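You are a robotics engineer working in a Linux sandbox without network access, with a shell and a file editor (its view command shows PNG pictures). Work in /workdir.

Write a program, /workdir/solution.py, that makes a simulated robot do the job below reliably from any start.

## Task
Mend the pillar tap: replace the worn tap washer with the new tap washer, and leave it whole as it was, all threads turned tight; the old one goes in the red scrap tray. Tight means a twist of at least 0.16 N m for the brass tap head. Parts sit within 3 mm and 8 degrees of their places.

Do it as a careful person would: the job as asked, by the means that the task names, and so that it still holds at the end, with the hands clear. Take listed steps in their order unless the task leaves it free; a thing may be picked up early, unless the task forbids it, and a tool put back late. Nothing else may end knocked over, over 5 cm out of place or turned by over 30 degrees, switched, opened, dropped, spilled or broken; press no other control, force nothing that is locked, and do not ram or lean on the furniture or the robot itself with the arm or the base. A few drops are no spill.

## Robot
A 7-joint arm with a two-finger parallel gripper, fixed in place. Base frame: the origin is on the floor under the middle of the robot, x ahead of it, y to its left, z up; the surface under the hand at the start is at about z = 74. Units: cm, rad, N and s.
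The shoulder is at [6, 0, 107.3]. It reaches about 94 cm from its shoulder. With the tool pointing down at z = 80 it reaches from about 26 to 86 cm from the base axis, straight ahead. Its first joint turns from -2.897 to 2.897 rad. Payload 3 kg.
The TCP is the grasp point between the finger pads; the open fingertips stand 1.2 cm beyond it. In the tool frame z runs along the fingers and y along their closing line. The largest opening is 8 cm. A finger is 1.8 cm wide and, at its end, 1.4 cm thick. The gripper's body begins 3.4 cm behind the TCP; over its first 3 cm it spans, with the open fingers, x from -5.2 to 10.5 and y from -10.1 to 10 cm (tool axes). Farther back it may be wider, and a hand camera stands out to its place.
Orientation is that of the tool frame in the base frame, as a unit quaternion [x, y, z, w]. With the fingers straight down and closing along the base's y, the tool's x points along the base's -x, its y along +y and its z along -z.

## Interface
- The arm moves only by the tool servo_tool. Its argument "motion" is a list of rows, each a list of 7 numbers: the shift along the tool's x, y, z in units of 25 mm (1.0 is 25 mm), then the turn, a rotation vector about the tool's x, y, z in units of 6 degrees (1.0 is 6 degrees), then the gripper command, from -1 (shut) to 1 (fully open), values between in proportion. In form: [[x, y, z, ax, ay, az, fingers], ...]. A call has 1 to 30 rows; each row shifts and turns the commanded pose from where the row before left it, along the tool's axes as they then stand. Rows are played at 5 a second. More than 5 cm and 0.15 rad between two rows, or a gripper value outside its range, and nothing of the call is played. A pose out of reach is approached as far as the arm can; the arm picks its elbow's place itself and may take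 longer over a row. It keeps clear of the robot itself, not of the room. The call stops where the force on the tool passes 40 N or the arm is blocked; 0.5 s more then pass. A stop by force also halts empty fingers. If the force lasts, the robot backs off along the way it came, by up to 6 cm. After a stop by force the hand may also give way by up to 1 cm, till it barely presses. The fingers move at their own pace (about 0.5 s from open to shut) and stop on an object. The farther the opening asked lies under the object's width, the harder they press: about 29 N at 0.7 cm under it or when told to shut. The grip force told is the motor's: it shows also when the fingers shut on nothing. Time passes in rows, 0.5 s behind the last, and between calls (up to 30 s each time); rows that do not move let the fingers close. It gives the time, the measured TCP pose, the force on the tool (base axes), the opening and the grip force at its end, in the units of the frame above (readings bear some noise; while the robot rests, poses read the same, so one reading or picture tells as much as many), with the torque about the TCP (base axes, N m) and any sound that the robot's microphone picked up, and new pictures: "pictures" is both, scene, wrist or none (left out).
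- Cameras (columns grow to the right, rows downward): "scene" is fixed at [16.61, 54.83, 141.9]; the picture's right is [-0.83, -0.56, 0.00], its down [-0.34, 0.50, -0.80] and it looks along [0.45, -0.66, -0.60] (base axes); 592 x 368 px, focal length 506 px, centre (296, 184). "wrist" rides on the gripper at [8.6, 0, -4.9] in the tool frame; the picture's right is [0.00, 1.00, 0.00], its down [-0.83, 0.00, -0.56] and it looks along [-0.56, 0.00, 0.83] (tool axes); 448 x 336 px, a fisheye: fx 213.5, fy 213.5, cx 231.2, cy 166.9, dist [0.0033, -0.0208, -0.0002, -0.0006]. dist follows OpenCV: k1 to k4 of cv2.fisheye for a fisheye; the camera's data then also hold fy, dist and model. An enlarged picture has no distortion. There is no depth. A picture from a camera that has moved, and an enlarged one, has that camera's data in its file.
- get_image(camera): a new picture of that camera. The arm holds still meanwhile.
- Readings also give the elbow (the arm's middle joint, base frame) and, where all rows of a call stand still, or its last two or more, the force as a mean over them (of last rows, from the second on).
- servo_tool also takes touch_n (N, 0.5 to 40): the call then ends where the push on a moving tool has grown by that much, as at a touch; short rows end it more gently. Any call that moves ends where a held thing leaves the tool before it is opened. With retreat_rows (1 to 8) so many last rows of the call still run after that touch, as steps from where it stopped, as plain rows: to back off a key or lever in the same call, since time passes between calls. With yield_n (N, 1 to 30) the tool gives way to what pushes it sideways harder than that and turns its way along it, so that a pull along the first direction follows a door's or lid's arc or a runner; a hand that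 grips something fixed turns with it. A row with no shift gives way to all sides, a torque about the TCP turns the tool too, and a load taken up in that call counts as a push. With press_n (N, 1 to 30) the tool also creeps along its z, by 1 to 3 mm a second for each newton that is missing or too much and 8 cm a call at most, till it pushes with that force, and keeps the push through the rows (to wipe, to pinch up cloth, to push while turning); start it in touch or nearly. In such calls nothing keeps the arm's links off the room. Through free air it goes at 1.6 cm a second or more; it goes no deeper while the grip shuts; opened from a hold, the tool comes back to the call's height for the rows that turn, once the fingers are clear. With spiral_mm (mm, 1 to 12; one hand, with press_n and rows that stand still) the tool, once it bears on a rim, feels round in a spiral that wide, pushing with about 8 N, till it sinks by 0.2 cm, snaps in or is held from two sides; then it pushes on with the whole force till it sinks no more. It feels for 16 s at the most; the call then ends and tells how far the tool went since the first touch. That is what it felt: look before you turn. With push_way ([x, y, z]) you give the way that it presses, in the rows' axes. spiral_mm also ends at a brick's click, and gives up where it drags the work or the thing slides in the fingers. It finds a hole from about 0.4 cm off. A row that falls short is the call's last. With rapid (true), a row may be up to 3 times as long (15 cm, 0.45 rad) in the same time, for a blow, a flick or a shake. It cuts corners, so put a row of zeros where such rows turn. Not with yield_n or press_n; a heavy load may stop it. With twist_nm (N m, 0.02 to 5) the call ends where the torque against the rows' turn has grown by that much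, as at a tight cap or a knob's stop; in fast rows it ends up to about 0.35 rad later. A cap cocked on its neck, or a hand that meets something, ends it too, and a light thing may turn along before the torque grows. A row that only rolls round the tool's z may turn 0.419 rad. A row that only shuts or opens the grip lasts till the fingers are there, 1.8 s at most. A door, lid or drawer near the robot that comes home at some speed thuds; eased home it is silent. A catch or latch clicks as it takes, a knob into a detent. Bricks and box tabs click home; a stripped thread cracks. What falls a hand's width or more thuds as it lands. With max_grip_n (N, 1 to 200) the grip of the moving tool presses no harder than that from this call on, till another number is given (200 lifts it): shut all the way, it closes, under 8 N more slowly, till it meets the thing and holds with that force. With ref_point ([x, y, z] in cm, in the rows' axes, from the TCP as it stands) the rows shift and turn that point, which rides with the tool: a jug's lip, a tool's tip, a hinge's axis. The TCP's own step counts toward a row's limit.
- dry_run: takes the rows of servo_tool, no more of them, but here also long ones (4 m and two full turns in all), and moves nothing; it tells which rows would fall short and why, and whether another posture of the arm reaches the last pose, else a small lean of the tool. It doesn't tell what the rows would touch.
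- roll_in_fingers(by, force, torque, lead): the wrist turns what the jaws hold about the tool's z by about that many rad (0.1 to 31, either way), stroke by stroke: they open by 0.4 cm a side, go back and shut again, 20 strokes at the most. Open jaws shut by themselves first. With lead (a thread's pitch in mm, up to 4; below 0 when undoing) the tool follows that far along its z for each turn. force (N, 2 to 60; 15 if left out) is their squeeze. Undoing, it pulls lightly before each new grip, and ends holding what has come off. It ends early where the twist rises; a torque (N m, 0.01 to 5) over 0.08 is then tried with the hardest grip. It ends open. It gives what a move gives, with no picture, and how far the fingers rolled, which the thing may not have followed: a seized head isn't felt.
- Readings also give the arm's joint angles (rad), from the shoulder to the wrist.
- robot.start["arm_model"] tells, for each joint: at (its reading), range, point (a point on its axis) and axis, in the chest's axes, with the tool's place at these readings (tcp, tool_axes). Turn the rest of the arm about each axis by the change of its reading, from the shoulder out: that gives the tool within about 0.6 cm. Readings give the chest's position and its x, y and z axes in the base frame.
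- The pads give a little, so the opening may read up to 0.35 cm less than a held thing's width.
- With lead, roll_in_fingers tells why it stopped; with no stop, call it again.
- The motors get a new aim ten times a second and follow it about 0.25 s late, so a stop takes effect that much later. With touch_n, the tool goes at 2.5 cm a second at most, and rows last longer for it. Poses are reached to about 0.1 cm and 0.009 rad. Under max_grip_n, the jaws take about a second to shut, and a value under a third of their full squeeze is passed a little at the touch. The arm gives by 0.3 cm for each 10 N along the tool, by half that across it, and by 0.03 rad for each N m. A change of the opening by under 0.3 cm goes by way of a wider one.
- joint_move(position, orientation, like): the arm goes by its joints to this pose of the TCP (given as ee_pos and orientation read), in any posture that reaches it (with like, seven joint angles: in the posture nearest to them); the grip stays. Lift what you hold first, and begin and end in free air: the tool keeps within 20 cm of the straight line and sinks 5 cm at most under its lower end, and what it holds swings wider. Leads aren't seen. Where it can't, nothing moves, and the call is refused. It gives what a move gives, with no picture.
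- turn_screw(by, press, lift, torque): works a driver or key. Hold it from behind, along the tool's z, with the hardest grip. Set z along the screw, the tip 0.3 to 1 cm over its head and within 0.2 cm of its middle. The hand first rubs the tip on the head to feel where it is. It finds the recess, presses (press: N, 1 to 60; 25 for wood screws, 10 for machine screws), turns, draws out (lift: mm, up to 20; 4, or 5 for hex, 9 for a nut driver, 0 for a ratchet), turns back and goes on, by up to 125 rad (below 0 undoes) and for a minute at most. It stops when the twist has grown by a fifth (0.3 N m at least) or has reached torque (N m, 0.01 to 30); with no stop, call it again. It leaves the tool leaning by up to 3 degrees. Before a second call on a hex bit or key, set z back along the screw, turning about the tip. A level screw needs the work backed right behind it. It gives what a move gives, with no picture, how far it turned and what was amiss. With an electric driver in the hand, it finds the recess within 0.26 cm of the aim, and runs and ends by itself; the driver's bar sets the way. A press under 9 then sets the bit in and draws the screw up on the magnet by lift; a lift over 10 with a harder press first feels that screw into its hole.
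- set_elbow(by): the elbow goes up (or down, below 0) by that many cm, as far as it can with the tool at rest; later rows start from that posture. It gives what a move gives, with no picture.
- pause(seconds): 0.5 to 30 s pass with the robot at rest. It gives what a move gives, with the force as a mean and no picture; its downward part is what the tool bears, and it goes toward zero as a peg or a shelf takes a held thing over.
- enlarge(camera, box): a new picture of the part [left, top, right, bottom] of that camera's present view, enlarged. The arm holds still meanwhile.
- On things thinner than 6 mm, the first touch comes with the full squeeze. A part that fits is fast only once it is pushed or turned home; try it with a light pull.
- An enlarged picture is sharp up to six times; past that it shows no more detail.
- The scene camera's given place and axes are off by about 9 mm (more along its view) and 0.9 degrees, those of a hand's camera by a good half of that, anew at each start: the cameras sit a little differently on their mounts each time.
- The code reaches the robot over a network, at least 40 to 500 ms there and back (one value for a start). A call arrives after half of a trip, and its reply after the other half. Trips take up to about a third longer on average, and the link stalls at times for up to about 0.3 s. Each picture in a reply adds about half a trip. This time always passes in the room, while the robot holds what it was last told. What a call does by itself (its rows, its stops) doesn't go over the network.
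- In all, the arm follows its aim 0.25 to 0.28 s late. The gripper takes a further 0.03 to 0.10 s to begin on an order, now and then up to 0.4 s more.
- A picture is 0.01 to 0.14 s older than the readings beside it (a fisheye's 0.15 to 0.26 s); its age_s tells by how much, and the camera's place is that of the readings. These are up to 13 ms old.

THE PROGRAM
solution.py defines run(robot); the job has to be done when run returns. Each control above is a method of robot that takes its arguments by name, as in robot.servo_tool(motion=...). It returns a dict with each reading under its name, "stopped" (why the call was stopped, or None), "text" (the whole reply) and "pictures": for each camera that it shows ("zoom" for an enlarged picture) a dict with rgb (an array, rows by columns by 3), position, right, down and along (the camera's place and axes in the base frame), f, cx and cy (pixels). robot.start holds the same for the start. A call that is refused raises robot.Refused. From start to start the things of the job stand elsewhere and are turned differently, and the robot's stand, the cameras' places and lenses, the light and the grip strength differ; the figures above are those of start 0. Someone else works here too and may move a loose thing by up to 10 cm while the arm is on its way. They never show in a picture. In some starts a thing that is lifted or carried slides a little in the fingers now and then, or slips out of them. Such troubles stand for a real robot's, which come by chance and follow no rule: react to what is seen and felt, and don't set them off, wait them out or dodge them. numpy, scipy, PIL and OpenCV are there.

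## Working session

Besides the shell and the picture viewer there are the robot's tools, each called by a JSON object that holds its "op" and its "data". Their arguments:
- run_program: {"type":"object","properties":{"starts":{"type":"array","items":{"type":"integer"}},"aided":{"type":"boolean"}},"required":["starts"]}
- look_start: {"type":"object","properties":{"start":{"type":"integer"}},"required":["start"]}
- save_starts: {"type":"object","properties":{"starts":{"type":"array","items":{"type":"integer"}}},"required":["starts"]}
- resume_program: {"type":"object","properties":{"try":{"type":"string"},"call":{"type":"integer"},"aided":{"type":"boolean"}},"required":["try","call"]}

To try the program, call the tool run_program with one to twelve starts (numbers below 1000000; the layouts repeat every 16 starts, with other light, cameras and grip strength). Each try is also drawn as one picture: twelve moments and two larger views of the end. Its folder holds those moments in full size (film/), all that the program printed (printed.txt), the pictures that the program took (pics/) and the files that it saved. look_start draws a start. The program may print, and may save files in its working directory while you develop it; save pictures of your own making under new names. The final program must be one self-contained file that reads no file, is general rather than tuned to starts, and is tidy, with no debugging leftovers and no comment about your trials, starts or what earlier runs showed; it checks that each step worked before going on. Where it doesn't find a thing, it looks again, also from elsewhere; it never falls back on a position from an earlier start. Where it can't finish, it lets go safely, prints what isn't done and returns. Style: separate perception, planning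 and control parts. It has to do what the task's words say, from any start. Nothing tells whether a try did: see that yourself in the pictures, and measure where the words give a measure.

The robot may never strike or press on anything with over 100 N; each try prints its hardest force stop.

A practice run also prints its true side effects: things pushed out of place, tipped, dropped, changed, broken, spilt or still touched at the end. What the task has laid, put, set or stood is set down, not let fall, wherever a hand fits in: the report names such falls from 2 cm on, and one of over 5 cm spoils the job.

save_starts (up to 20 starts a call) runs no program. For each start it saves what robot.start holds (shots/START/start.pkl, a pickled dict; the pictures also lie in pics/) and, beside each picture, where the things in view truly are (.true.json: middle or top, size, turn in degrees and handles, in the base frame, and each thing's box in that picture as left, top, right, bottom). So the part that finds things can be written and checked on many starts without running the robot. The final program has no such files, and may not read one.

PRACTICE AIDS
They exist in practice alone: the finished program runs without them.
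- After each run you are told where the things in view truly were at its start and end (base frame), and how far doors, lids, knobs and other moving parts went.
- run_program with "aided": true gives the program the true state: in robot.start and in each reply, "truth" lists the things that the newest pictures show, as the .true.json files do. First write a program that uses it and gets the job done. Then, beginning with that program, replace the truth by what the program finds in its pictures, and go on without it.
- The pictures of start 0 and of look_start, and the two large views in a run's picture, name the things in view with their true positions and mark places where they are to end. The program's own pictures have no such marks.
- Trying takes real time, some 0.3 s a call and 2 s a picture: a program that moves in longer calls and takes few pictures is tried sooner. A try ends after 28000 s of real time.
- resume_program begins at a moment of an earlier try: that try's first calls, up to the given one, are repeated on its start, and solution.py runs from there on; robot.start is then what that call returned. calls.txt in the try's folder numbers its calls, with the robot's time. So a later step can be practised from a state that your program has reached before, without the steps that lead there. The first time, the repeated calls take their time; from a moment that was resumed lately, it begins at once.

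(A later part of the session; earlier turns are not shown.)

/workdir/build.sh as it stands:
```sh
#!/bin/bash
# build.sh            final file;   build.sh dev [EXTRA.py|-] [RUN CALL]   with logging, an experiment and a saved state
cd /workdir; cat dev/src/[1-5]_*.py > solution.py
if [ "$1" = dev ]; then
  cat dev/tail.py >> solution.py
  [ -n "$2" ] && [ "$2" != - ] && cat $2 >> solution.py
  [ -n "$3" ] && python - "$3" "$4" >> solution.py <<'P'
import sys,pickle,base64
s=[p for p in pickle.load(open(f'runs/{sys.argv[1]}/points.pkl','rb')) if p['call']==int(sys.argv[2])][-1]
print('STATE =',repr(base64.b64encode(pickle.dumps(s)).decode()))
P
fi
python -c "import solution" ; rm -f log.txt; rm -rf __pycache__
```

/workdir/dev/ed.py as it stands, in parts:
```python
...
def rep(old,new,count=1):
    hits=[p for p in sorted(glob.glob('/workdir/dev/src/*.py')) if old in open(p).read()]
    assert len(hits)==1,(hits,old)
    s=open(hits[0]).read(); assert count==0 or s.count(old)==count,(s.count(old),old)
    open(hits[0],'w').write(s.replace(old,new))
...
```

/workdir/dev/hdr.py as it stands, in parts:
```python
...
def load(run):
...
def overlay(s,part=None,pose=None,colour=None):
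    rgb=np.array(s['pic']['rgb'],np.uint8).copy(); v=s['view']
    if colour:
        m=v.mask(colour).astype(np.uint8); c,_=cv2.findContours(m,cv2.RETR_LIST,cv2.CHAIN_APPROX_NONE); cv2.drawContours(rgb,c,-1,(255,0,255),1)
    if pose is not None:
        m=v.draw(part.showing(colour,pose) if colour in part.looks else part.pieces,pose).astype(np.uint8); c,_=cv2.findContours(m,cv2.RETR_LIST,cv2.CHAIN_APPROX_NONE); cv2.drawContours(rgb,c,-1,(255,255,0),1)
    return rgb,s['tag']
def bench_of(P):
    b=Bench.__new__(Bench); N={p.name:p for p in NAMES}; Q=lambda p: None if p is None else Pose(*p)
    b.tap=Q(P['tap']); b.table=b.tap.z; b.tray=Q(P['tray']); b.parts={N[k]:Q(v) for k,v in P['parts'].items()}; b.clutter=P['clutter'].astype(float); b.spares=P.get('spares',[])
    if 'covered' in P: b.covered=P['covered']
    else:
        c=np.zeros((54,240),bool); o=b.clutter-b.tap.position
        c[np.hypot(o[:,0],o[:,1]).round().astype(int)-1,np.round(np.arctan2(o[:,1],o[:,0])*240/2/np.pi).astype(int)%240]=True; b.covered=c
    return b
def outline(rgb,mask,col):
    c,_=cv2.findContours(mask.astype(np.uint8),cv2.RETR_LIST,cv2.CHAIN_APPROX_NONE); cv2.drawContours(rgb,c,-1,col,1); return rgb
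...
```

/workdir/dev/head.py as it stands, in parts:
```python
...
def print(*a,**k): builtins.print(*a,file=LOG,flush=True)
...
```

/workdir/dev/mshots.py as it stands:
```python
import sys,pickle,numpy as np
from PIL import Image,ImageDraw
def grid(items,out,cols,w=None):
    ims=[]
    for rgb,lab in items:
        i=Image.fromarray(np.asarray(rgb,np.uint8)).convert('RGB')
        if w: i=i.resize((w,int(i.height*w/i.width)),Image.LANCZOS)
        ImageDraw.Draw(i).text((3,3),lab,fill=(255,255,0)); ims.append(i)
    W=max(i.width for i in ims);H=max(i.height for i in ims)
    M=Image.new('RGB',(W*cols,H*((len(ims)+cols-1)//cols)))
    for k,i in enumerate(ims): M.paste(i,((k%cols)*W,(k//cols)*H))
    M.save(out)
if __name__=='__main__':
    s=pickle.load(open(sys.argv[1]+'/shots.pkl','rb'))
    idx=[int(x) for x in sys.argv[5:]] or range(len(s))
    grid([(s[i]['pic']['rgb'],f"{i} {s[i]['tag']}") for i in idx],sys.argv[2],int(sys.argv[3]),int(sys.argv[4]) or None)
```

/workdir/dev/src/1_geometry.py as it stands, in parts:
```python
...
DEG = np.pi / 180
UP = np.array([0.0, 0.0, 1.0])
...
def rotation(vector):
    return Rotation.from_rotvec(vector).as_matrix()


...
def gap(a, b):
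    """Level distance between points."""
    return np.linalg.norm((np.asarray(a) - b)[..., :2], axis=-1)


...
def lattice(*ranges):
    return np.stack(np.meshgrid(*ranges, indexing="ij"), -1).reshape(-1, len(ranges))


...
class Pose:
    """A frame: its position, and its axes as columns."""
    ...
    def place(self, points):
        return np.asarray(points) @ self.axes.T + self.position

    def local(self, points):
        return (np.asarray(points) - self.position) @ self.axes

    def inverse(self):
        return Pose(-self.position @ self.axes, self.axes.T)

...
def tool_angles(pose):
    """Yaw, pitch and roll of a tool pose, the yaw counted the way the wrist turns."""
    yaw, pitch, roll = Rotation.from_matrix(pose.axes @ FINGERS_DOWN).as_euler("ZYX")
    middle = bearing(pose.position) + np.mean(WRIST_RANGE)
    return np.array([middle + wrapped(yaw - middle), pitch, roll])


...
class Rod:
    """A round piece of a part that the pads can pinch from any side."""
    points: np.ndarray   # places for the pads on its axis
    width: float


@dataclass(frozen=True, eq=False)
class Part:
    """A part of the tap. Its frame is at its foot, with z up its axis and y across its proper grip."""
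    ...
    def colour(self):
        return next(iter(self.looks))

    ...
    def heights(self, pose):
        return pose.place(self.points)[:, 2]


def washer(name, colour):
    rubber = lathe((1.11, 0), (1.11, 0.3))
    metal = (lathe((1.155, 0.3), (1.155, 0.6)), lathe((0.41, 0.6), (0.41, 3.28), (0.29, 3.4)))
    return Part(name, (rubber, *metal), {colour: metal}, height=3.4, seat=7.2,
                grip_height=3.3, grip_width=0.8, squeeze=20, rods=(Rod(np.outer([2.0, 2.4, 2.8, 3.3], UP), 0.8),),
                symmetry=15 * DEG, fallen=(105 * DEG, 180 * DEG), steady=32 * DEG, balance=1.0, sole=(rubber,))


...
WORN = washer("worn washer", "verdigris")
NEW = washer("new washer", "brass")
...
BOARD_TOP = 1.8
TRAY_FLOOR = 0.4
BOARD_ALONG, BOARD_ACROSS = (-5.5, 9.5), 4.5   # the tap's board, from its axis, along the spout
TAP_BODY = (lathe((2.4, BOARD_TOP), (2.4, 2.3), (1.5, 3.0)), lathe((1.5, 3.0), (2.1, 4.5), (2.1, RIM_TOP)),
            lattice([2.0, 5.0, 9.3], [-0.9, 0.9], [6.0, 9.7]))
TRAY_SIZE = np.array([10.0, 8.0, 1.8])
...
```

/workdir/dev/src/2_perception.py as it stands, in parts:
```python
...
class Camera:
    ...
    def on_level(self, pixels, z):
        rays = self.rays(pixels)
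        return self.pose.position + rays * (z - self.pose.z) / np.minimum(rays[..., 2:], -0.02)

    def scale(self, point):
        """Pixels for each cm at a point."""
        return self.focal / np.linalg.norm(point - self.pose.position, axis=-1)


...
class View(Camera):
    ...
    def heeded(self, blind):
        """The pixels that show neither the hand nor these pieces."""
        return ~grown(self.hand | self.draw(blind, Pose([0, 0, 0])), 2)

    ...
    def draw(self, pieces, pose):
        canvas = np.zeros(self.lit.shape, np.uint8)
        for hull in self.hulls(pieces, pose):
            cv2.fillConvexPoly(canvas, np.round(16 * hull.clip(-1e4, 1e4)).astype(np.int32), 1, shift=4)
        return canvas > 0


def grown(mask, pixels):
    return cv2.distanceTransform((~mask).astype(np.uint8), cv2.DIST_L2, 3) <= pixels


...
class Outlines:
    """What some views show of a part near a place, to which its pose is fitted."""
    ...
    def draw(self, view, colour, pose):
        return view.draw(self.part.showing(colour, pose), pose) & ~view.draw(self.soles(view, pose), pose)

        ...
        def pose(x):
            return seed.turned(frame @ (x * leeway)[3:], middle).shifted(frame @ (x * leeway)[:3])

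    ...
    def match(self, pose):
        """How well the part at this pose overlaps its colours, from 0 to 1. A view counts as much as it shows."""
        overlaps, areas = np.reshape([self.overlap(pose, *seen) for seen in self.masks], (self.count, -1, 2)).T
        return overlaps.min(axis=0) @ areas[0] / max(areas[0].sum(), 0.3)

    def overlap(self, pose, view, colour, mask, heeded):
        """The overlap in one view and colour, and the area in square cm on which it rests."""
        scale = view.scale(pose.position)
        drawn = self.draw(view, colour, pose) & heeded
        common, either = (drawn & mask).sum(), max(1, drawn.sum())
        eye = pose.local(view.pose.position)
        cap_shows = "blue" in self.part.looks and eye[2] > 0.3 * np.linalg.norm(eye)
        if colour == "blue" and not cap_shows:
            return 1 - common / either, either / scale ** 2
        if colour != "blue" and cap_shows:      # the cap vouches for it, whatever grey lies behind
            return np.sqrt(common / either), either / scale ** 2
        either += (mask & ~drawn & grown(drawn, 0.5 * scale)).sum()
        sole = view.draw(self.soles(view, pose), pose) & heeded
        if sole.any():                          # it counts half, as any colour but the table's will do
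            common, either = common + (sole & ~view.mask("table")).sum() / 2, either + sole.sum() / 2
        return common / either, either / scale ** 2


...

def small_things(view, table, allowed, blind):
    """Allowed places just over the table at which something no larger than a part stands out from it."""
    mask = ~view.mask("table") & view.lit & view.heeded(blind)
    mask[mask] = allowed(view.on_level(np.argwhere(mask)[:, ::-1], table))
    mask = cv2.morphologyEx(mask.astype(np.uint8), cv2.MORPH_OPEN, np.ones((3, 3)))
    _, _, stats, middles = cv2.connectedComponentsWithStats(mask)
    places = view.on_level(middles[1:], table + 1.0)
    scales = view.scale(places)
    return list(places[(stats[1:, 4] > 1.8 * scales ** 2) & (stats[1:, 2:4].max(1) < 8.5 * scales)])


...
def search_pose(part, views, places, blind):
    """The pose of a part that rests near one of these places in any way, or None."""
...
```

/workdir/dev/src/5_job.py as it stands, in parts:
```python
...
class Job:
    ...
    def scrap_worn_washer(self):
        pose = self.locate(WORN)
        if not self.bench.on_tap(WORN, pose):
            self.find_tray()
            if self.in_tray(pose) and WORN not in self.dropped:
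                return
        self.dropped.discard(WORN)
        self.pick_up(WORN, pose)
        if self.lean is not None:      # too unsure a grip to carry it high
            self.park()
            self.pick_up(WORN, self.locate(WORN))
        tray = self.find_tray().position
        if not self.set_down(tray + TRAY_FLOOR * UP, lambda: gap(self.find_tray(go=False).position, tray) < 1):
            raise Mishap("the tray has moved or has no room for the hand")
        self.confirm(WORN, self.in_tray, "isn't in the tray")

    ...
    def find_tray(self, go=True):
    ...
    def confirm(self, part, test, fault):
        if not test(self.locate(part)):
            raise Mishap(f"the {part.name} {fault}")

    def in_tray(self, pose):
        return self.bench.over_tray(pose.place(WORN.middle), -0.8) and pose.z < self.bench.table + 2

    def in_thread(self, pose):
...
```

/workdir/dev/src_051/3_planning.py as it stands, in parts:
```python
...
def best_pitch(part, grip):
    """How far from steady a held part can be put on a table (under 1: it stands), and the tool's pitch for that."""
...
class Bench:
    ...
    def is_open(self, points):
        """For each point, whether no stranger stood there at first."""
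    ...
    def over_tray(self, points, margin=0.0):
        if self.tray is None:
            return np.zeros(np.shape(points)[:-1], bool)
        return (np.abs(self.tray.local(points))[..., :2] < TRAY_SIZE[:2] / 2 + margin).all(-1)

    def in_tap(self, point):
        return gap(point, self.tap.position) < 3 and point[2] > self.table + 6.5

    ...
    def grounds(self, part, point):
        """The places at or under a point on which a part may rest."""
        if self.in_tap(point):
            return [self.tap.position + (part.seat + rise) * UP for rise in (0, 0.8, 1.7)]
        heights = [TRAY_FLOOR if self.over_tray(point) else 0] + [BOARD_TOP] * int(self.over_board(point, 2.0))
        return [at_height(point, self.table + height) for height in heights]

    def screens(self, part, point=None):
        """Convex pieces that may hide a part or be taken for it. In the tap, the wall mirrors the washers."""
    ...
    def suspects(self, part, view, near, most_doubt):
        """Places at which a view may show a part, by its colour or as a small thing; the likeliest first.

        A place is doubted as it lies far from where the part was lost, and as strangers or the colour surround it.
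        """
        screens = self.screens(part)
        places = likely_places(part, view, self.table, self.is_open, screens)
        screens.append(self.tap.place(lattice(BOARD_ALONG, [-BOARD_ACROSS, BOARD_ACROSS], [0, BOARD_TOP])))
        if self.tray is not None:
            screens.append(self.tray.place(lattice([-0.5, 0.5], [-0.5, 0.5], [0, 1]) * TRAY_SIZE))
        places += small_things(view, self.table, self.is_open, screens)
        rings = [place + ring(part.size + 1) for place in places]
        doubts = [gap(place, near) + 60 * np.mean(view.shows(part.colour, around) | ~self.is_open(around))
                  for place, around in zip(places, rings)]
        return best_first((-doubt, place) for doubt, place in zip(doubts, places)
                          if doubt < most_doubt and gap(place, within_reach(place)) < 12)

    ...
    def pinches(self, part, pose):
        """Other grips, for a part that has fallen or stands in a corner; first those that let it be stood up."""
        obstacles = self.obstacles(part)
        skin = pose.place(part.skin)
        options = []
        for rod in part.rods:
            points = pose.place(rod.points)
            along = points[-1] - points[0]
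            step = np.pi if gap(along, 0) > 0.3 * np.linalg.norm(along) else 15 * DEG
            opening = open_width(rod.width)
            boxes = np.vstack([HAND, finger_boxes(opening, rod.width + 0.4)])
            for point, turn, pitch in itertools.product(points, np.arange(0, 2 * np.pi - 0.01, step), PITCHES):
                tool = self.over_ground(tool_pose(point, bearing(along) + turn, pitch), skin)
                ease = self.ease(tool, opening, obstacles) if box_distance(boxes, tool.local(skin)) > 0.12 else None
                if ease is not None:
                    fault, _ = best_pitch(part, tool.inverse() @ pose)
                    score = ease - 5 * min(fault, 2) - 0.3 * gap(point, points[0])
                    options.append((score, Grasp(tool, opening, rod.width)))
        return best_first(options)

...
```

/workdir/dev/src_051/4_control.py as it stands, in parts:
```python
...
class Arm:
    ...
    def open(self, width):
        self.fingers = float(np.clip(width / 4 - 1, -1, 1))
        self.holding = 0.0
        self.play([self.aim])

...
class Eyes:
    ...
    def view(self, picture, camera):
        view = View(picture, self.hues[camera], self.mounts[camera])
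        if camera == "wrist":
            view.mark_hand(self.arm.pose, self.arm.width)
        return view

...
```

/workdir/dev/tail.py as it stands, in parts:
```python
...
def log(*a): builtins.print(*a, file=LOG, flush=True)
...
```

View /workdir/tmp/a1.png

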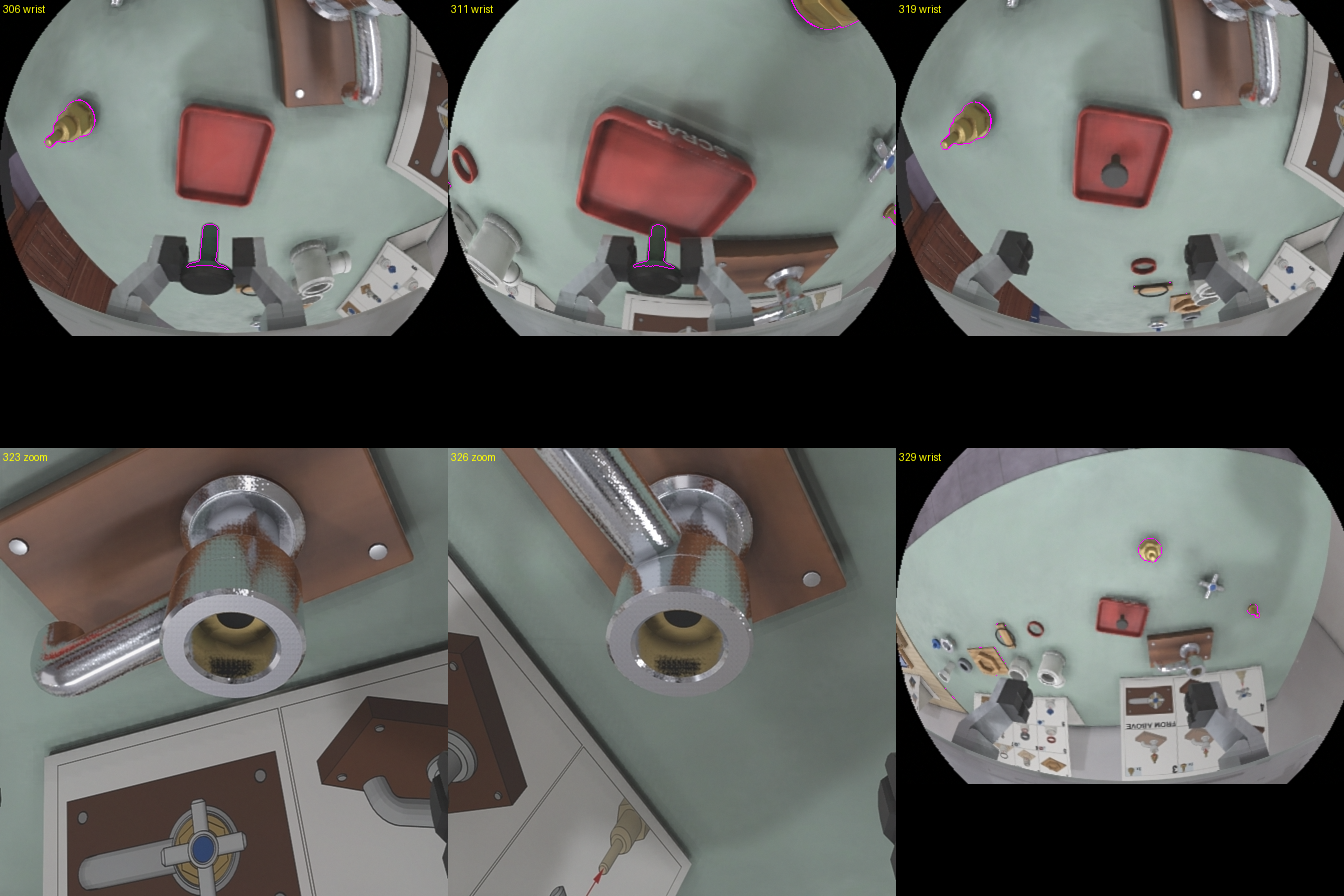

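```bash
cd /workdir && cat dev/ed.py && cat > tmp/a2.py <<'E'
exec(open('/workdir/dev/hdr.py').read())
import os
def in_tray_things(view, b, blind):
    mask = ~view.mask("red") & view.lit & view.heeded(blind)
    mask[mask] = b.over_tray(view.on_level(np.argwhere(mask)[:, ::-1], b.table+1.0), -0.5)
    mask = cv2.morphologyEx(mask.astype(np.uint8), cv2.MORPH_OPEN, np.ones((3, 3)))
    _, _, stats, middles = cv2.connectedComponentsWithStats(mask)
    places = view.on_level(middles[1:], b.table + 1.0); scales = view.scale(places)
    return list(places[(stats[1:, 4] > 1.8 * scales ** 2) & (stats[1:, 2:4].max(1) < 8.5 * scales)])
def both(view,b,blind):
    mask = ~view.mask("red") & ~view.mask("table") & view.lit & view.heeded(blind)
    mask[mask] = b.is_open(view.on_level(np.argwhere(mask)[:, ::-1], b.table))
    mask = cv2.morphologyEx(mask.astype(np.uint8), cv2.MORPH_OPEN, np.ones((3, 3)))
    _, _, stats, middles = cv2.connectedComponentsWithStats(mask)
    places = view.on_level(middles[1:], b.table + 1.0); scales = view.scale(places)
    return [p for p in places[(stats[1:, 4] > 1.8 * scales ** 2) & (stats[1:, 2:4].max(1) < 8.5 * scales)] if b.over_tray(p,2)]
runs=sorted(os.path.dirname(f).split('/')[-1] for f in glob.glob('/workdir/runs/*/shots.pkl'))
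print(len(runs))
for r in runs[-26:]:
    try: S,P=load(r); b=bench_of(P)
    except Exception as e: print(r,e); continue
    if b.tray is None: continue
    out=[]
    for s in S:
        if 'wrist' not in s['tag']: continue
        v=s['view']; t=find_tray(v,b.table)
        if t is None or gap(t.position,b.tray.position)>1: continue
        blind=[b.tap.place(p) for p in TAP_BODY]+[b.tap.place(lattice(BOARD_ALONG, [-BOARD_ACROSS, BOARD_ACROSS], [0, BOARD_TOP]))]
        out.append(f"{s['call']}:{len(in_tray_things(v,b,blind))}/{len(both(v,b,blind))}")
    print(r,' '.join(out))
E
python tmp/a2.py
```

```text
import glob
def rep(old,new,count=1):
    hits=[p for p in sorted(glob.glob('/workdir/dev/src/*.py')) if old in open(p).read()]
    assert len(hits)==1,(hits,old)
    s=open(hits[0]).read(); assert count==0 or s.count(old)==count,(s.count(old),old)
    open(hits[0],'w').write(s.replace(old,new))
def cut(start,end,new):
    """replace from `start` up to (not including) `end`"""
    hits=[p for p in sorted(glob.glob('/workdir/dev/src/*.py')) if start in open(p).read()]
    assert len(hits)==1,(hits,start)
    s=open(hits[0]).read(); i=s.index(start); j=s.index(end,i+len(start)) if end else len(s)
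    open(hits[0],'w').write(s[:i]+new+s[j:])
99
041_start144 1:0/0 5:0/1 7:0/3 9:0/0 169:0/0 203:0/0 210:0/3 243:1/0 441:1/1
041_start145 1:0/2 5:0/0 7:0/2 82:0/0 203:0/1 210:0/1 391:1/0 443:1/1
041_start146 1:0/1 5:0/1 7:0/3 203:0/2 210:0/1 407:1/2
043_start8 1:0/2 5:0/1 7:0/0 9:0/1 79:0/0 106:0/0 116:0/2 118:0/0 129:0/0 220:0/0 318:0/0 350:0/0 360:0/0 362:0/2 370:0/0 378:0/0
044_start1 1:0/0 5:0/2 7:0/2 87:0/0 173:0/0 183:0/3 215:0/1 225:0/0 245:0/1 252:0/1 298:1/2
044_start2 1:0/1 5:0/1 7:0/1 83:0/1 175:0/0 253:0/0 263:0/0 281:0/1 290:1/2 500:1/2
046_start7 188:0/1
048_start11 190:0/3
049_start0 1:0/0 5:0/0 7:0/0 9:0/0
049_start10 1:0/2 5:0/2 7:0/1 83:0/0
049_start7 1:0/1 5:0/0 7:0/0 9:0/0
050_start0 1:0/0 5:0/0 7:0/0 9:0/0 189:0/0 199:0/0 224:0/0 234:0/0 256:0/0 275:0/0 295:0/0 330:0/0 337:0/0 546:1/1
050_start11 1:0/2 5:0/2 7:0/2 84:0/0 187:0/3 255:0/3 292:0/3 324:1/2 331:0/0 420:1/1 865:1/1 1099:1/2
050_start7 1:0/1 5:0/0 7:0/0 9:0/0 228:0/1 261:0/1 288:0/1 321:0/1 328:0/1 539:1/2
050_start8 1:0/2 5:0/1 7:0/0 9:0/2 84:0/2 109:0/2 207:0/0 235:0/0 266:0/0 330:0/2 337:0/0 509:1/2 555:1/3
052_start1 1:0/0 5:0/4 7:0/3 220:0/1 228:0/1 249:0/1 257:0/1 276:0/1 284:0/1 303:0/1 310:0/1 359:1/1 546:1/1
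052_start10 1:0/2 5:0/2 7:0/2 83:0/0 236:0/1 256:0/1 263:0/0 505:1/2
052_start15 1:0/0 5:0/3 7:0/2 230:0/1 238:0/1 258:0/2 265:0/2 330:0/0 356:0/1 553:1/1
052_start2 1:0/1 5:0/0 7:0/2 85:0/1 245:0/1 263:0/1 270:0/0 512:1/2
052_start5 1:0/1 5:0/1 7:0/2 9:0/2 238:0/0 246:0/1 304:1/1 311:0/0 319:1/2 327:1/2 364:1/2 559:1/2
052_start6 1:0/2 5:0/0 7:0/2 9:0/2 240:0/2 257:0/0 264:0/2 503:1/2
053_start10 1:0/2 5:0/2 7:0/2 88:0/0 259:0/2 261:0/2 265:0/4 267:0/2 279:0/3 281:0/2 285:0/0 302:0/0 312:0/2 338:0/4 340:0/1 344:0/2 346:0/1 358:0/2 360:0/3 364:0/1 381:0/0 391:0/2 417:0/4 423:0/2 425:0/3 437:0/4 439:0/1 443:0/0 460:0/0 472:0/2
053_start13 1:0/0 5:0/1 7:0/0 231:0/1 284:0/1 294:0/4 302:1/1 310:1/1 331:1/2 423:1/3 614:1/1
053_start2 1:0/1 5:0/1 7:0/1 83:0/0 220:0/3 228:0/1 291:0/1 301:0/1 309:0/1 317:0/1 335:0/1 342:0/0 383:1/3 419:1/1 456:1/1 652:1/1
053_start6 1:0/2 5:0/0 7:0/2 9:0/2 226:0/1 234:0/3 266:0/0 289:0/1 299:0/0 307:1/2 315:1/3 346:1/4 381:1/2 409:1/2 419:1/1 612:1/4
054_start10 251:0/1 306:0/1 311:0/1 319:1/3 329:1/2 331:1/3 333:1/3 343:1/5 345:1/4 357:1/4 367:1/5 371:1/3 381:1/3 383:1/3 394:1/2 404:1/3 406:1/1 408:1/5 418:1/5 428:1/3 440:1/3 444:1/2 450:1/3 461:1/2 463:1/2 474:1/2 484:1/5 486:1/4 490:1/3 500:1/3 510:1/3 522:1/3 532:1/4 536:1/3 538:1/2 540:1/2
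```

```bash
cd /workdir && cat > tmp/e1.py <<'E'
import sys; sys.path.insert(0,'/workdir/dev')
from ed import *
rep('''def small_things(view, table, allowed, blind):
    """Allowed places just over the table at which something no larger than a part stands out from it."""
    mask = ~view.mask("table") & view.lit & view.heeded(blind)
    mask[mask] = allowed(view.on_level(np.argwhere(mask)[:, ::-1], table))
''','''def small_things(view, colour, level, allowed, blind):
    """Allowed places just over a level at which something no larger than a part stands out from its colour."""
    mask = ~view.mask(colour) & view.lit & view.heeded(blind)
    mask[mask] = allowed(view.on_level(np.argwhere(mask)[:, ::-1], level))
''')
rep("places = view.on_level(middles[1:], table + 1.0)","places = view.on_level(middles[1:], level + 1.0)")
rep('''        if self.tray is not None:
            screens.append(self.tray.place(lattice([-0.5, 0.5], [-0.5, 0.5], [0, 1]) * TRAY_SIZE))
        places += small_things(view, self.table, self.is_open, screens)
''','''        if self.tray is not None:
            places += small_things(view, "red", self.table + TRAY_FLOOR, self.in_tray, screens)
            screens.append(self.tray.place(lattice([-0.5, 0.5], [-0.5, 0.5], [0, 1]) * TRAY_SIZE))
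        places += small_things(view, "table", self.table, self.is_open, screens)
''')
rep('''    def in_tap(self, point):
''','''    def in_tray(self, points):
        return self.over_tray(points, -0.8)

    def in_tap(self, point):
''')
rep('''    def in_tray(self, pose):
        return self.bench.over_tray(pose.place(WORN.middle), -0.8) and pose.z < self.bench.table + 2
''','''    def scrapped(self, pose):
        return self.bench.in_tray(pose.place(WORN.middle)) and WORN.heights(pose).min() < self.bench.table + 1.2
''')
rep("if self.in_tray(pose) and WORN","if self.scrapped(pose) and WORN")
rep("self.confirm(WORN, self.in_tray,","self.confirm(WORN, self.scrapped,")
E
python tmp/e1.py && cat > tmp/a3.py <<'E'
exec(open('/workdir/dev/hdr.py').read())
import os
runs=sorted(os.path.dirname(f).split('/')[-1] for f in glob.glob('/workdir/runs/*/shots.pkl'))
for r in runs[-20:]:
    try: S,P=load(r); b=bench_of(P)
    except Exception as e: print(r,e); continue
    if b.tray is None: continue
    out=[]
    for s in S:
        if 'wrist' not in s['tag']: continue
        v=s['view']; t=find_tray(v,b.table)
        if t is None or gap(t.position,b.tray.position)>1: continue
        blind=[b.tap.place(p) for p in TAP_BODY]+[b.tap.place(lattice(BOARD_ALONG, [-BOARD_ACROSS, BOARD_ACROSS], [0, BOARD_TOP]))]
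        out.append(f"{s['call']}:{len(small_things(v,'red',b.table+TRAY_FLOOR,b.in_tray,blind))}")
    print(r,' '.join(out))
E
python tmp/a3.py; bash build.sh dev - 054_start10 391
```

```text
046_start7 188:0
048_start11 190:0
049_start0 1:0 5:0 7:0 9:0
049_start10 1:0 5:0 7:0 83:0
049_start7 1:0 5:0 7:0 9:0
050_start0 1:0 5:0 7:0 9:0 189:0 199:0 224:0 234:0 256:0 275:0 295:0 330:0 337:0 546:1
050_start11 1:0 5:0 7:0 84:0 187:0 255:0 292:0 324:0 331:0 420:1 865:1 1099:1
050_start7 1:0 5:0 7:0 9:0 228:0 261:0 288:0 321:0 328:0 539:1
050_start8 1:0 5:0 7:0 9:0 84:0 109:0 207:0 235:0 266:0 330:0 337:0 509:1 555:1
052_start1 1:0 5:0 7:0 220:0 228:0 249:0 257:0 276:0 284:0 303:0 310:0 359:1 546:1
052_start10 1:0 5:0 7:0 83:0 236:0 256:0 263:0 505:1
052_start15 1:0 5:0 7:0 230:0 238:0 258:0 265:0 330:0 356:0 553:1
052_start2 1:0 5:0 7:0 85:0 245:0 263:0 270:0 512:1
052_start5 1:0 5:0 7:0 9:0 238:0 246:0 304:0 311:0 319:1 327:1 364:1 559:1
052_start6 1:0 5:0 7:0 9:0 240:0 257:0 264:0 503:1
053_start10 1:0 5:0 7:0 88:0 259:0 261:0 265:0 267:0 279:0 281:0 285:0 302:0 312:0 338:0 340:0 344:0 346:0 358:0 360:0 364:0 381:0 391:0 417:0 423:0 425:0 437:0 439:0 443:0 460:0 472:0
053_start13 1:0 5:0 7:0 231:0 284:0 294:0 302:1 310:1 331:1 423:1 614:1
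053_start2 1:0 5:0 7:0 83:0 220:0 228:0 291:0 301:0 309:0 317:0 335:0 342:0 383:1 419:1 456:0 652:1
053_start6 1:0 5:0 7:0 9:0 226:0 234:0 266:0 289:0 299:0 307:1 315:1 346:1 381:1 409:1 419:1 612:1
054_start10 251:0 306:0 311:0 319:1 329:1 331:1 333:1 343:1 345:1 357:0 367:1 371:1 381:1 383:1 394:1 404:1 406:1 408:1 418:1 428:1 440:0 444:1 450:1 461:1 463:1 474:1 484:1 486:1 490:1 500:1 510:1 522:0 532:1 536:1 538:1 540:1
```

```bash
cd /workdir && head -3 runs/054_start10/calls.txt; sed -n 388,393p runs/054_start10/calls.txt | cut -c1-150; wc -l runs/054_start10/calls.txt
```

```text
1 0.3 s get_image
2 1.0 s get_image
3 2.3 s servo_tool
388 665.8 s enlarge
389 670.4 s servo_tool
390 671.8 s pause
391 672.3 s enlarge
392 679.9 s servo_tool
393 681.1 s servo_tool
549 runs/054_start10/calls.txt
```

{"op": "resume_program", "data": {"try": "054_start10", "call": 391, "aided": true}}

```text
start 10: the program ran to its end; ended at 1322 s after 362 calls; force stops 0; side effects: none; picture: runs/055_start10/film.png
truly, at the start (base frame, cm): new tap washer middle [34.7, 62.3, 75.7], turned -127.0 degrees; brass tap head middle [51.5, 57.1, 85.1], turned -45.0 degrees; cross handle middle [51.5, 57.1, 88.2], turned -45.0 degrees; scrap tray top [54.0, 39.6, 74.4], turned -64.0 degrees
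truly, at the end (base frame, cm): brass tap head middle [51.5, 57.1, 85.1], turned -46.0 degrees; cross handle middle [51.5, 57.1, 88.2], turned -45.0 degrees; worn tap washer middle [53.8, 39.7, 76.1], turned 40.0 degrees; scrap tray top [54.1, 39.7, 74.4], turned -64.0 degrees; red scrap tray middle [54.1, 39.7, 74.9], turned -64.0 degrees; trap body middle [76.2, 34.5, 77.6], turned 45.0 degrees; red seal middle [68.8, 25.7, 74.6], turned -45.0 degrees; black sealing ring middle [76.2, 19.7, 75.2], turned -45.0 degrees; seal rest middle [76.2, 19.7, 74.5], turned -45.0 degrees; trap bottom middle [83.3, 26.7, 76.6], turned -45.0 degrees; tap leaflet middle [64.6, 73.1, 87.3], turned -51.0 degrees
While trying to put the worn washer in the scrap tray: the hand doesn't fit round the worn washer
While trying to put the worn washer in the scrap tray: the worn washer has moved
The tap is mended.
```

```bash
cd /workdir && grep -n -E "^(EST|SAY|STEP|GRIP|GRAB|PINCH)" runs/055_start10/log.txt | head -30 | cut -c1-200
```

```text
1:STEP put the worn washer in the scrap tray POINT call=391 t=672.3
6:ESTs worn washer at call 400 None  match=0.65 0.4s
10:ESTw worn washer at call 407 None  match=0.00 0.4s
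11:ESTs worn washer at call 407 None  match=0.53 0.5s
19:ESTs worn washer at call 421 None  match=0.56 0.2s
25:ESTs worn washer at call 431 None  match=0.46 0.2s
31:ESTs worn washer at call 441 None  match=0.25 0.2s
38:ESTs worn washer at call 453 None  match=0.11 0.3s
48:ESTs worn washer at call 471 [84.8  28.09 77.4 ] err=[ 31.   -11.61  -0.4 ] tilt=180.0/180 dyaw=5.0 match=0.71 0.3s
72:SAY While trying to put the worn washer in the scrap tray: the hand doesn't fit round the worn washer
73:STEP put the worn washer in the scrap tray POINT call=495 t=850.2
76:ESTt worn washer at call 501 None  match=0.66 0.0s
77:ESTs worn washer at call 501 [82.17 27.22 77.4 ] err=[ 28.37 -12.48  -0.4 ] tilt=180.0/180 dyaw=5.0 match=0.69 0.2s
88:GRAB open 3.7 worn washer at [0. 0. 1.] angles [-22.5  -7.5  -0. ] then [ 2.35 47.5 ]
94:SAY While trying to put the worn washer in the scrap tray: the worn washer has moved
95:STEP put the worn washer in the scrap tray POINT call=518 t=897.4
100:ESTt worn washer at call 526 None  match=0.72 0.0s
101:ESTs worn washer at call 526 None  match=0.21 0.2s
106:ESTw worn washer at call 535 None  match=0.00 0.4s
107:ESTs worn washer at call 535 None  match=0.51 0.5s
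113:ESTs worn washer at call 545 [53.74 39.63 77.68] err=[ 0.66 -0.28  0.05] tilt=154.1/180 dyaw=-0.5 match=0.77 0.7s
116:STEP put the new washer in POINT call=549 t=961.2
119:ESTt new washer at call 555 [34.65 62.34 74.09] err=[-0.05  0.03  0.09] tilt=0.2/0 dyaw=6.6 match=0.95 0.1s
138:GRIP new washer at call 577 shift=[0. 0. 0.] swing=[0. 0. 0.] new err=[ 0.04 -0.01  0.05] tilt=0.3/0 dyaw=4.6 old err=[ 0.04 -0.01  0.05] tilt=0.3/0 dyaw=4.6 match=0.89 0.1s
150:ESTt new washer at call 592 [51.33 57.2  81.22] err=[-0.07 -0.    0.02] tilt=0.3/0 dyaw=-2.2 match=0.97 0.1s
151:STEP screw the head in tight POINT call=592 t=1031.3
155:ESTt tap head at call 599 [39.37 35.18 74.04] err=[-0.05 -0.02  0.04] tilt=0.3/0 dyaw=0.1 match=0.97 0.4s
159:ESTt new washer at call 606 [51.32 57.2  81.2 ] err=[-0.08 -0.   -0.  ] tilt=0.0/0 dyaw=-2.0 match=0.97 0.0s
176:GRIP tap head at call 626 shift=[0. 0. 0.] swing=[0. 0. 0.] new err=[ 0.06 -0.03  0.04] tilt=0.3/0 dyaw=0.5 old err=[ 0.06 -0.03  0.04] tilt=0.3/0 dyaw=0.5 match=0.93 0.3s
239:ESTt tap head at call 692 [51.42 57.16 82.02] err=[-0.09  0.06  0.02] tilt=0.2/0 dyaw=-0.3 match=0.97 0.4s
```

View /workdir/runs/055_start10/film.png

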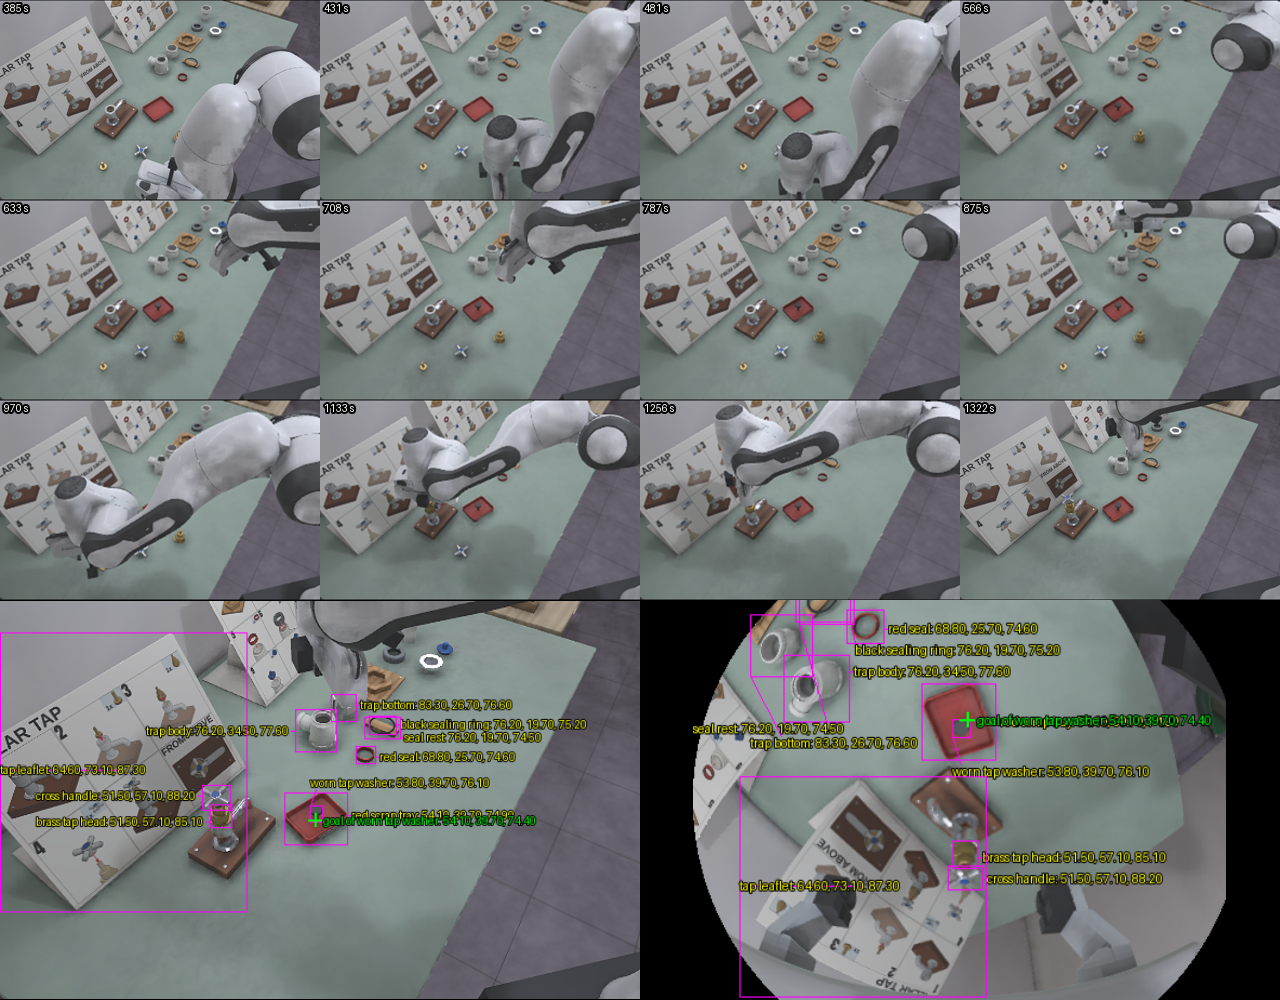

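```bash
cd /workdir && cat > tmp/a4.py <<'E'
exec(open('/workdir/dev/hdr.py').read())
S,P=load('055_start10'); S2,_=load('054_start10')
down=lambda p: Pose(p,rotation([0,np.pi,0]))
items=[]
for SS,lo,hi,p in ((S,394,400,[53.8,39.7,77.8]),(S,465,471,[84.8,28.09,77.4]),(S,496,501,[82.17,27.22,77.4]),(S,538,545,[53.8,39.7,77.8]),(S2,243,249,[25.06,40.59,77.32]),(S2,281,287,[21.29,47.24,77.36])):
    for s in [s for s in SS if lo<=s['call']<=hi and 'zoom' in s['tag']][-2:]:
        rgb,tag=overlay(s,colour='verdigris'); v=s['view']; sole=v.draw(WORN.sole,down(p))
        outline(rgb,v.draw(WORN.pieces,down(p)),(255,255,0)); items.append((rgb,tag))
        ringm=grown(sole,0.4*v.scale(np.array(p)))&~grown(v.draw(WORN.pieces,down(p)),2)
        print(tag,'sole shade',np.median(v.shade[sole]).round(2),'hue',np.median(v.hue[sole],0),'ring',np.median(v.shade[ringm]).round(2),'view',np.median(v.shade).round(2))
grid(items,'/workdir/tmp/a4.png',4,350)
E
python tmp/a4.py
```

```text
397 zoom sole shade 4.62 hue [0.1  0.04] ring 4.86 view 4.87
400 zoom sole shade 4.6 hue [0.09 0.04] ring 4.69 view 4.84
468 zoom sole shade 4.75 hue [0.09 0.01] ring 4.85 view 5.09
471 zoom sole shade 5.18 hue [0.09 0.04] ring 5.05 view 5.1
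498 zoom sole shade 5.01 hue [0.09 0.03] ring 4.97 view 5.02
501 zoom sole shade 4.83 hue [0.09 0.02] ring 4.84 view 5.12
542 zoom sole shade 4.69 hue [0.09 0.04] ring 4.8 view 4.83
545 zoom sole shade 4.7 hue [0.09 0.04] ring 4.75 view 4.84
246 zoom sole shade 4.43 hue [0.09 0.03] ring 4.99 view 4.99
249 zoom sole shade 4.52 hue [0.09 0.04] ring 4.88 view 4.98
284 zoom sole shade 4.45 hue [0.09 0.03] ring 5.03 view 5.02
287 zoom sole shade 4.43 hue [0.09 0.04] ring 4.82 view 4.89
```

View /workdir/tmp/a4.png

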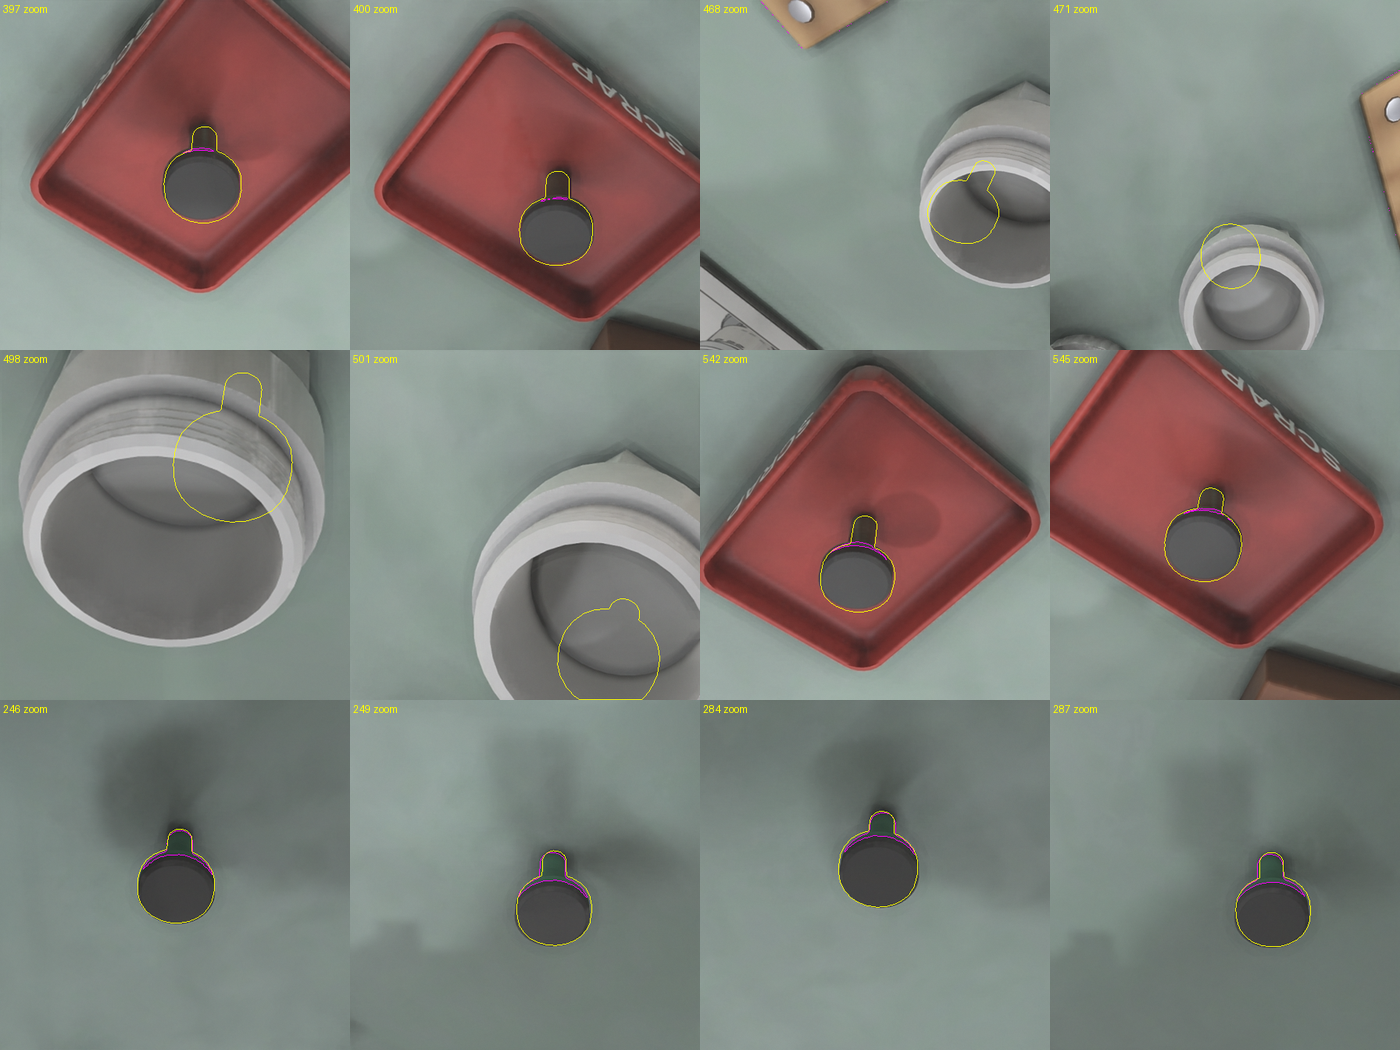

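```bash
cd /workdir && cat > tmp/e2.py <<'E'
import sys; sys.path.insert(0,'/workdir/dev')
from ed import *
rep('''        if sole.any():                          # it counts half, as any colour but the table's will do
            common, either = common + (sole & ~view.mask("table")).sum() / 2, either + sole.sum() / 2
''','''        if sole.any():                          # it counts less, as any colour but the table's will do
            weight = min(0.5, either / sole.sum())
            common, either = common + weight * (sole & ~view.mask("table")).sum(), either + weight * sole.sum()
''')
rep('''    points: np.ndarray   # places for the pads on its axis
    width: float
''','''    points: np.ndarray   # places for the pads on its axis
    width: float
    least_tilt: float = 0.0     # of the part, for this piece to be worth pinching
''')
rep('''    return Part(name, (rubber, *metal), {colour: metal}, height=3.4, seat=7.2,
                grip_height=3.3, grip_width=0.8, squeeze=20, rods=(Rod(np.outer([2.0, 2.4, 2.8, 3.3], UP), 0.8),),
''','''    stem, disc = Rod(np.outer([2.0, 2.4, 2.8, 3.3], UP), 0.8), Rod(np.outer([0.3, 0.0], UP), 2.25, 150 * DEG)
    return Part(name, (rubber, *metal), {colour: metal}, height=3.4, seat=7.2,
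                grip_height=3.3, grip_width=0.8, squeeze=20, rods=(stem, disc),
''')
rep('''        for rod in part.rods:
            points''','''        for rod in (rod for rod in part.rods if pose.tilt >= rod.least_tilt):
            points''')
E
python tmp/e2.py && cat > tmp/a5.py <<'E'
exec(open('/workdir/dev/hdr.py').read())
S,P=load('055_start10'); S2,P2=load('054_start10'); b=bench_of(P2)
for SS,lo,hi,p in ((S,394,400,[53.8,39.7,74.4]),(S,465,471,[84.8,28.09,74]),(S,496,501,[82.17,27.22,74]),(S,538,545,[53.8,39.7,74.4]),(S2,243,249,[25.06,40.59,74]),(S2,281,287,[21.29,47.24,74])):
    vs=[s['view'] for s in SS if lo<=s['call']<=hi and 'zoom' in s['tag']][-2:]
    r=search_pose(WORN,vs,[np.array(p,float)],[])
    print(hi, r and (r.position,r.tilt/DEG,Outlines(WORN,vs,r.place(WORN.middle),3).match(r)))
import time; t=time.time()
g=b.pinches(WORN,r); print(len(g),time.time()-t)
for x in g[:5]: print(r.local(x.tool.position),tool_angles(x.tool)/DEG,np.array(best_pitch(WORN,x.tool.inverse()@r))/[1,DEG])
E
python tmp/a5.py
```

```text
400 None
471 None
501 None
545 None
249 (array([25.06, 40.59, 77.32]), np.float64(178.893750141613), np.float64(0.8586574257105385))
287 (array([21.29, 47.24, 77.37]), np.float64(178.9082222953301), np.float64(0.8528344765258592))
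322 1.681128978729248
[-0.  -0.   0.3] [90.16  0.    0.  ] [ 2.41 52.5 ]
[0. 0. 0.] [90.16  0.    0.  ] [ 2.36 55.  ]
[-0.  -0.   0.3] [75.16  0.    0.  ] [ 2.41 52.5 ]
[0. 0. 0.] [75.16  0.    0.  ] [ 2.37 55.  ]
[-0.  -0.   0.3] [105.16   0.     0.  ] [ 2.4 52.5]
```

```bash
cd /workdir && cat > tmp/a6.py <<'E'
exec(open('/workdir/dev/hdr.py').read())
import os,re
runs=sorted(os.path.dirname(f).split('/')[-1] for f in glob.glob('/workdir/runs/*/shots.pkl'))
res=[]
for r in runs[-45:]:
    L=open(f'/workdir/runs/{r}/log.txt').read()
    hits=[m for m in re.finditer(r'EST[st] (\w+ washer) at call (\d+) \[([^\]]*)\](.*)match=([\d.]+)',L)]
    hits=[m for m in hits if 74.9<float(m[3].split()[2])<78.5]
    if not hits: continue
    try: S,P=load(r); b=bench_of(P)
    except Exception as e: continue
    for m in hits:
        part=WORN if m[1][0]=='w' else NEW; c=int(m[2]); p=np.array(m[3].split(),float)
        vs=[s['view'] for s in S if s['call']<=c and 'zoom' in s['tag']][-2:]
        blind=[b.tap.place(q) for q in TAP_BODY]
        x=search_pose(part,vs,b.grounds(part,p),blind)
        mt=x and Outlines(part,vs,x.place(part.middle),part.size+.7,blind=blind).match(x)
        res.append((float(m[5]),mt or 0))
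        if not x or mt<float(m[5])-0.02 or gap(x.position,p)>0.3: print(r,c,m[1],p,m[4][-40:],m[5],'->',x and (x.position,round(x.tilt/DEG),round(mt,2)))
res=np.array(res); print(len(res),res.mean(0),np.sort(res[:,1])[:10])
E
timeout 550 python tmp/a6.py; bash build.sh dev - 053_start10 240
```

```text
054_start10 249 worn washer [25.06 40.59 77.32] 1 -0.   -0.08] tilt=178.9/180 dyaw=-0.4  0.89 -> (array([25.06, 40.58, 77.32]), 179, np.float64(0.85))
054_start10 287 worn washer [21.29 47.24 77.36] 9 -0.04 -0.04] tilt=178.9/180 dyaw=-2.0  0.89 -> (array([21.29, 47.24, 77.37]), 179, np.float64(0.85))
055_start10 471 worn washer [84.8  28.09 77.4 ]  -11.61  -0.4 ] tilt=180.0/180 dyaw=5.0  0.71 -> None
055_start10 501 worn washer [82.17 27.22 77.4 ]  -12.48  -0.4 ] tilt=180.0/180 dyaw=5.0  0.69 -> None
055_start10 545 worn washer [53.74 39.63 77.68] 6 -0.28  0.05] tilt=154.1/180 dyaw=-0.5  0.77 -> None
055_start10 748 worn washer [51.97 40.04 76.14] 2  0.38 -1.25] tilt=139.2/180 dyaw=-0.3  0.69 -> None
26 [0.88 0.77] [0.   0.   0.   0.   0.85 0.85 0.88 0.88 0.89 0.89]
```

{"op": "resume_program", "data": {"try": "053_start10", "call": 240, "aided": true}}

```text
start 10: the program ran to its end; ended at 965 s after 328 calls; force stops 0; side effects: none; picture: runs/056_start10/film.png
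truly, at the start (base frame, cm): new tap washer middle [34.7, 62.3, 75.7], turned -127.0 degrees; brass tap head middle [51.5, 57.1, 85.1], turned -45.0 degrees; cross handle middle [51.5, 57.1, 88.2], turned -45.0 degrees; scrap tray top [54.0, 39.6, 74.4], turned -64.0 degrees
truly, at the end (base frame, cm): brass tap head middle [51.5, 57.1, 85.1], turned -46.0 degrees; cross handle middle [51.5, 57.1, 88.2], turned -45.0 degrees; worn tap washer middle [53.8, 39.7, 76.1], turned -119.0 degrees; scrap tray top [54.0, 39.7, 74.4], turned -64.0 degrees; red scrap tray middle [54.0, 39.7, 74.9], turned -64.0 degrees; trap body middle [76.2, 34.5, 77.6], turned 45.0 degrees; red seal middle [68.8, 25.7, 74.6], turned -45.0 degrees; black sealing ring middle [76.2, 19.7, 75.2], turned -45.0 degrees; seal rest middle [76.2, 19.7, 74.5], turned -45.0 degrees; tap leaflet middle [64.6, 73.1, 87.3], turned -51.0 degrees; trap bottom middle [83.3, 26.7, 76.6], turned -45.0 degrees
While trying to put the worn washer in the scrap tray: the tray has moved or has no room for the hand
The tap is mended.
```

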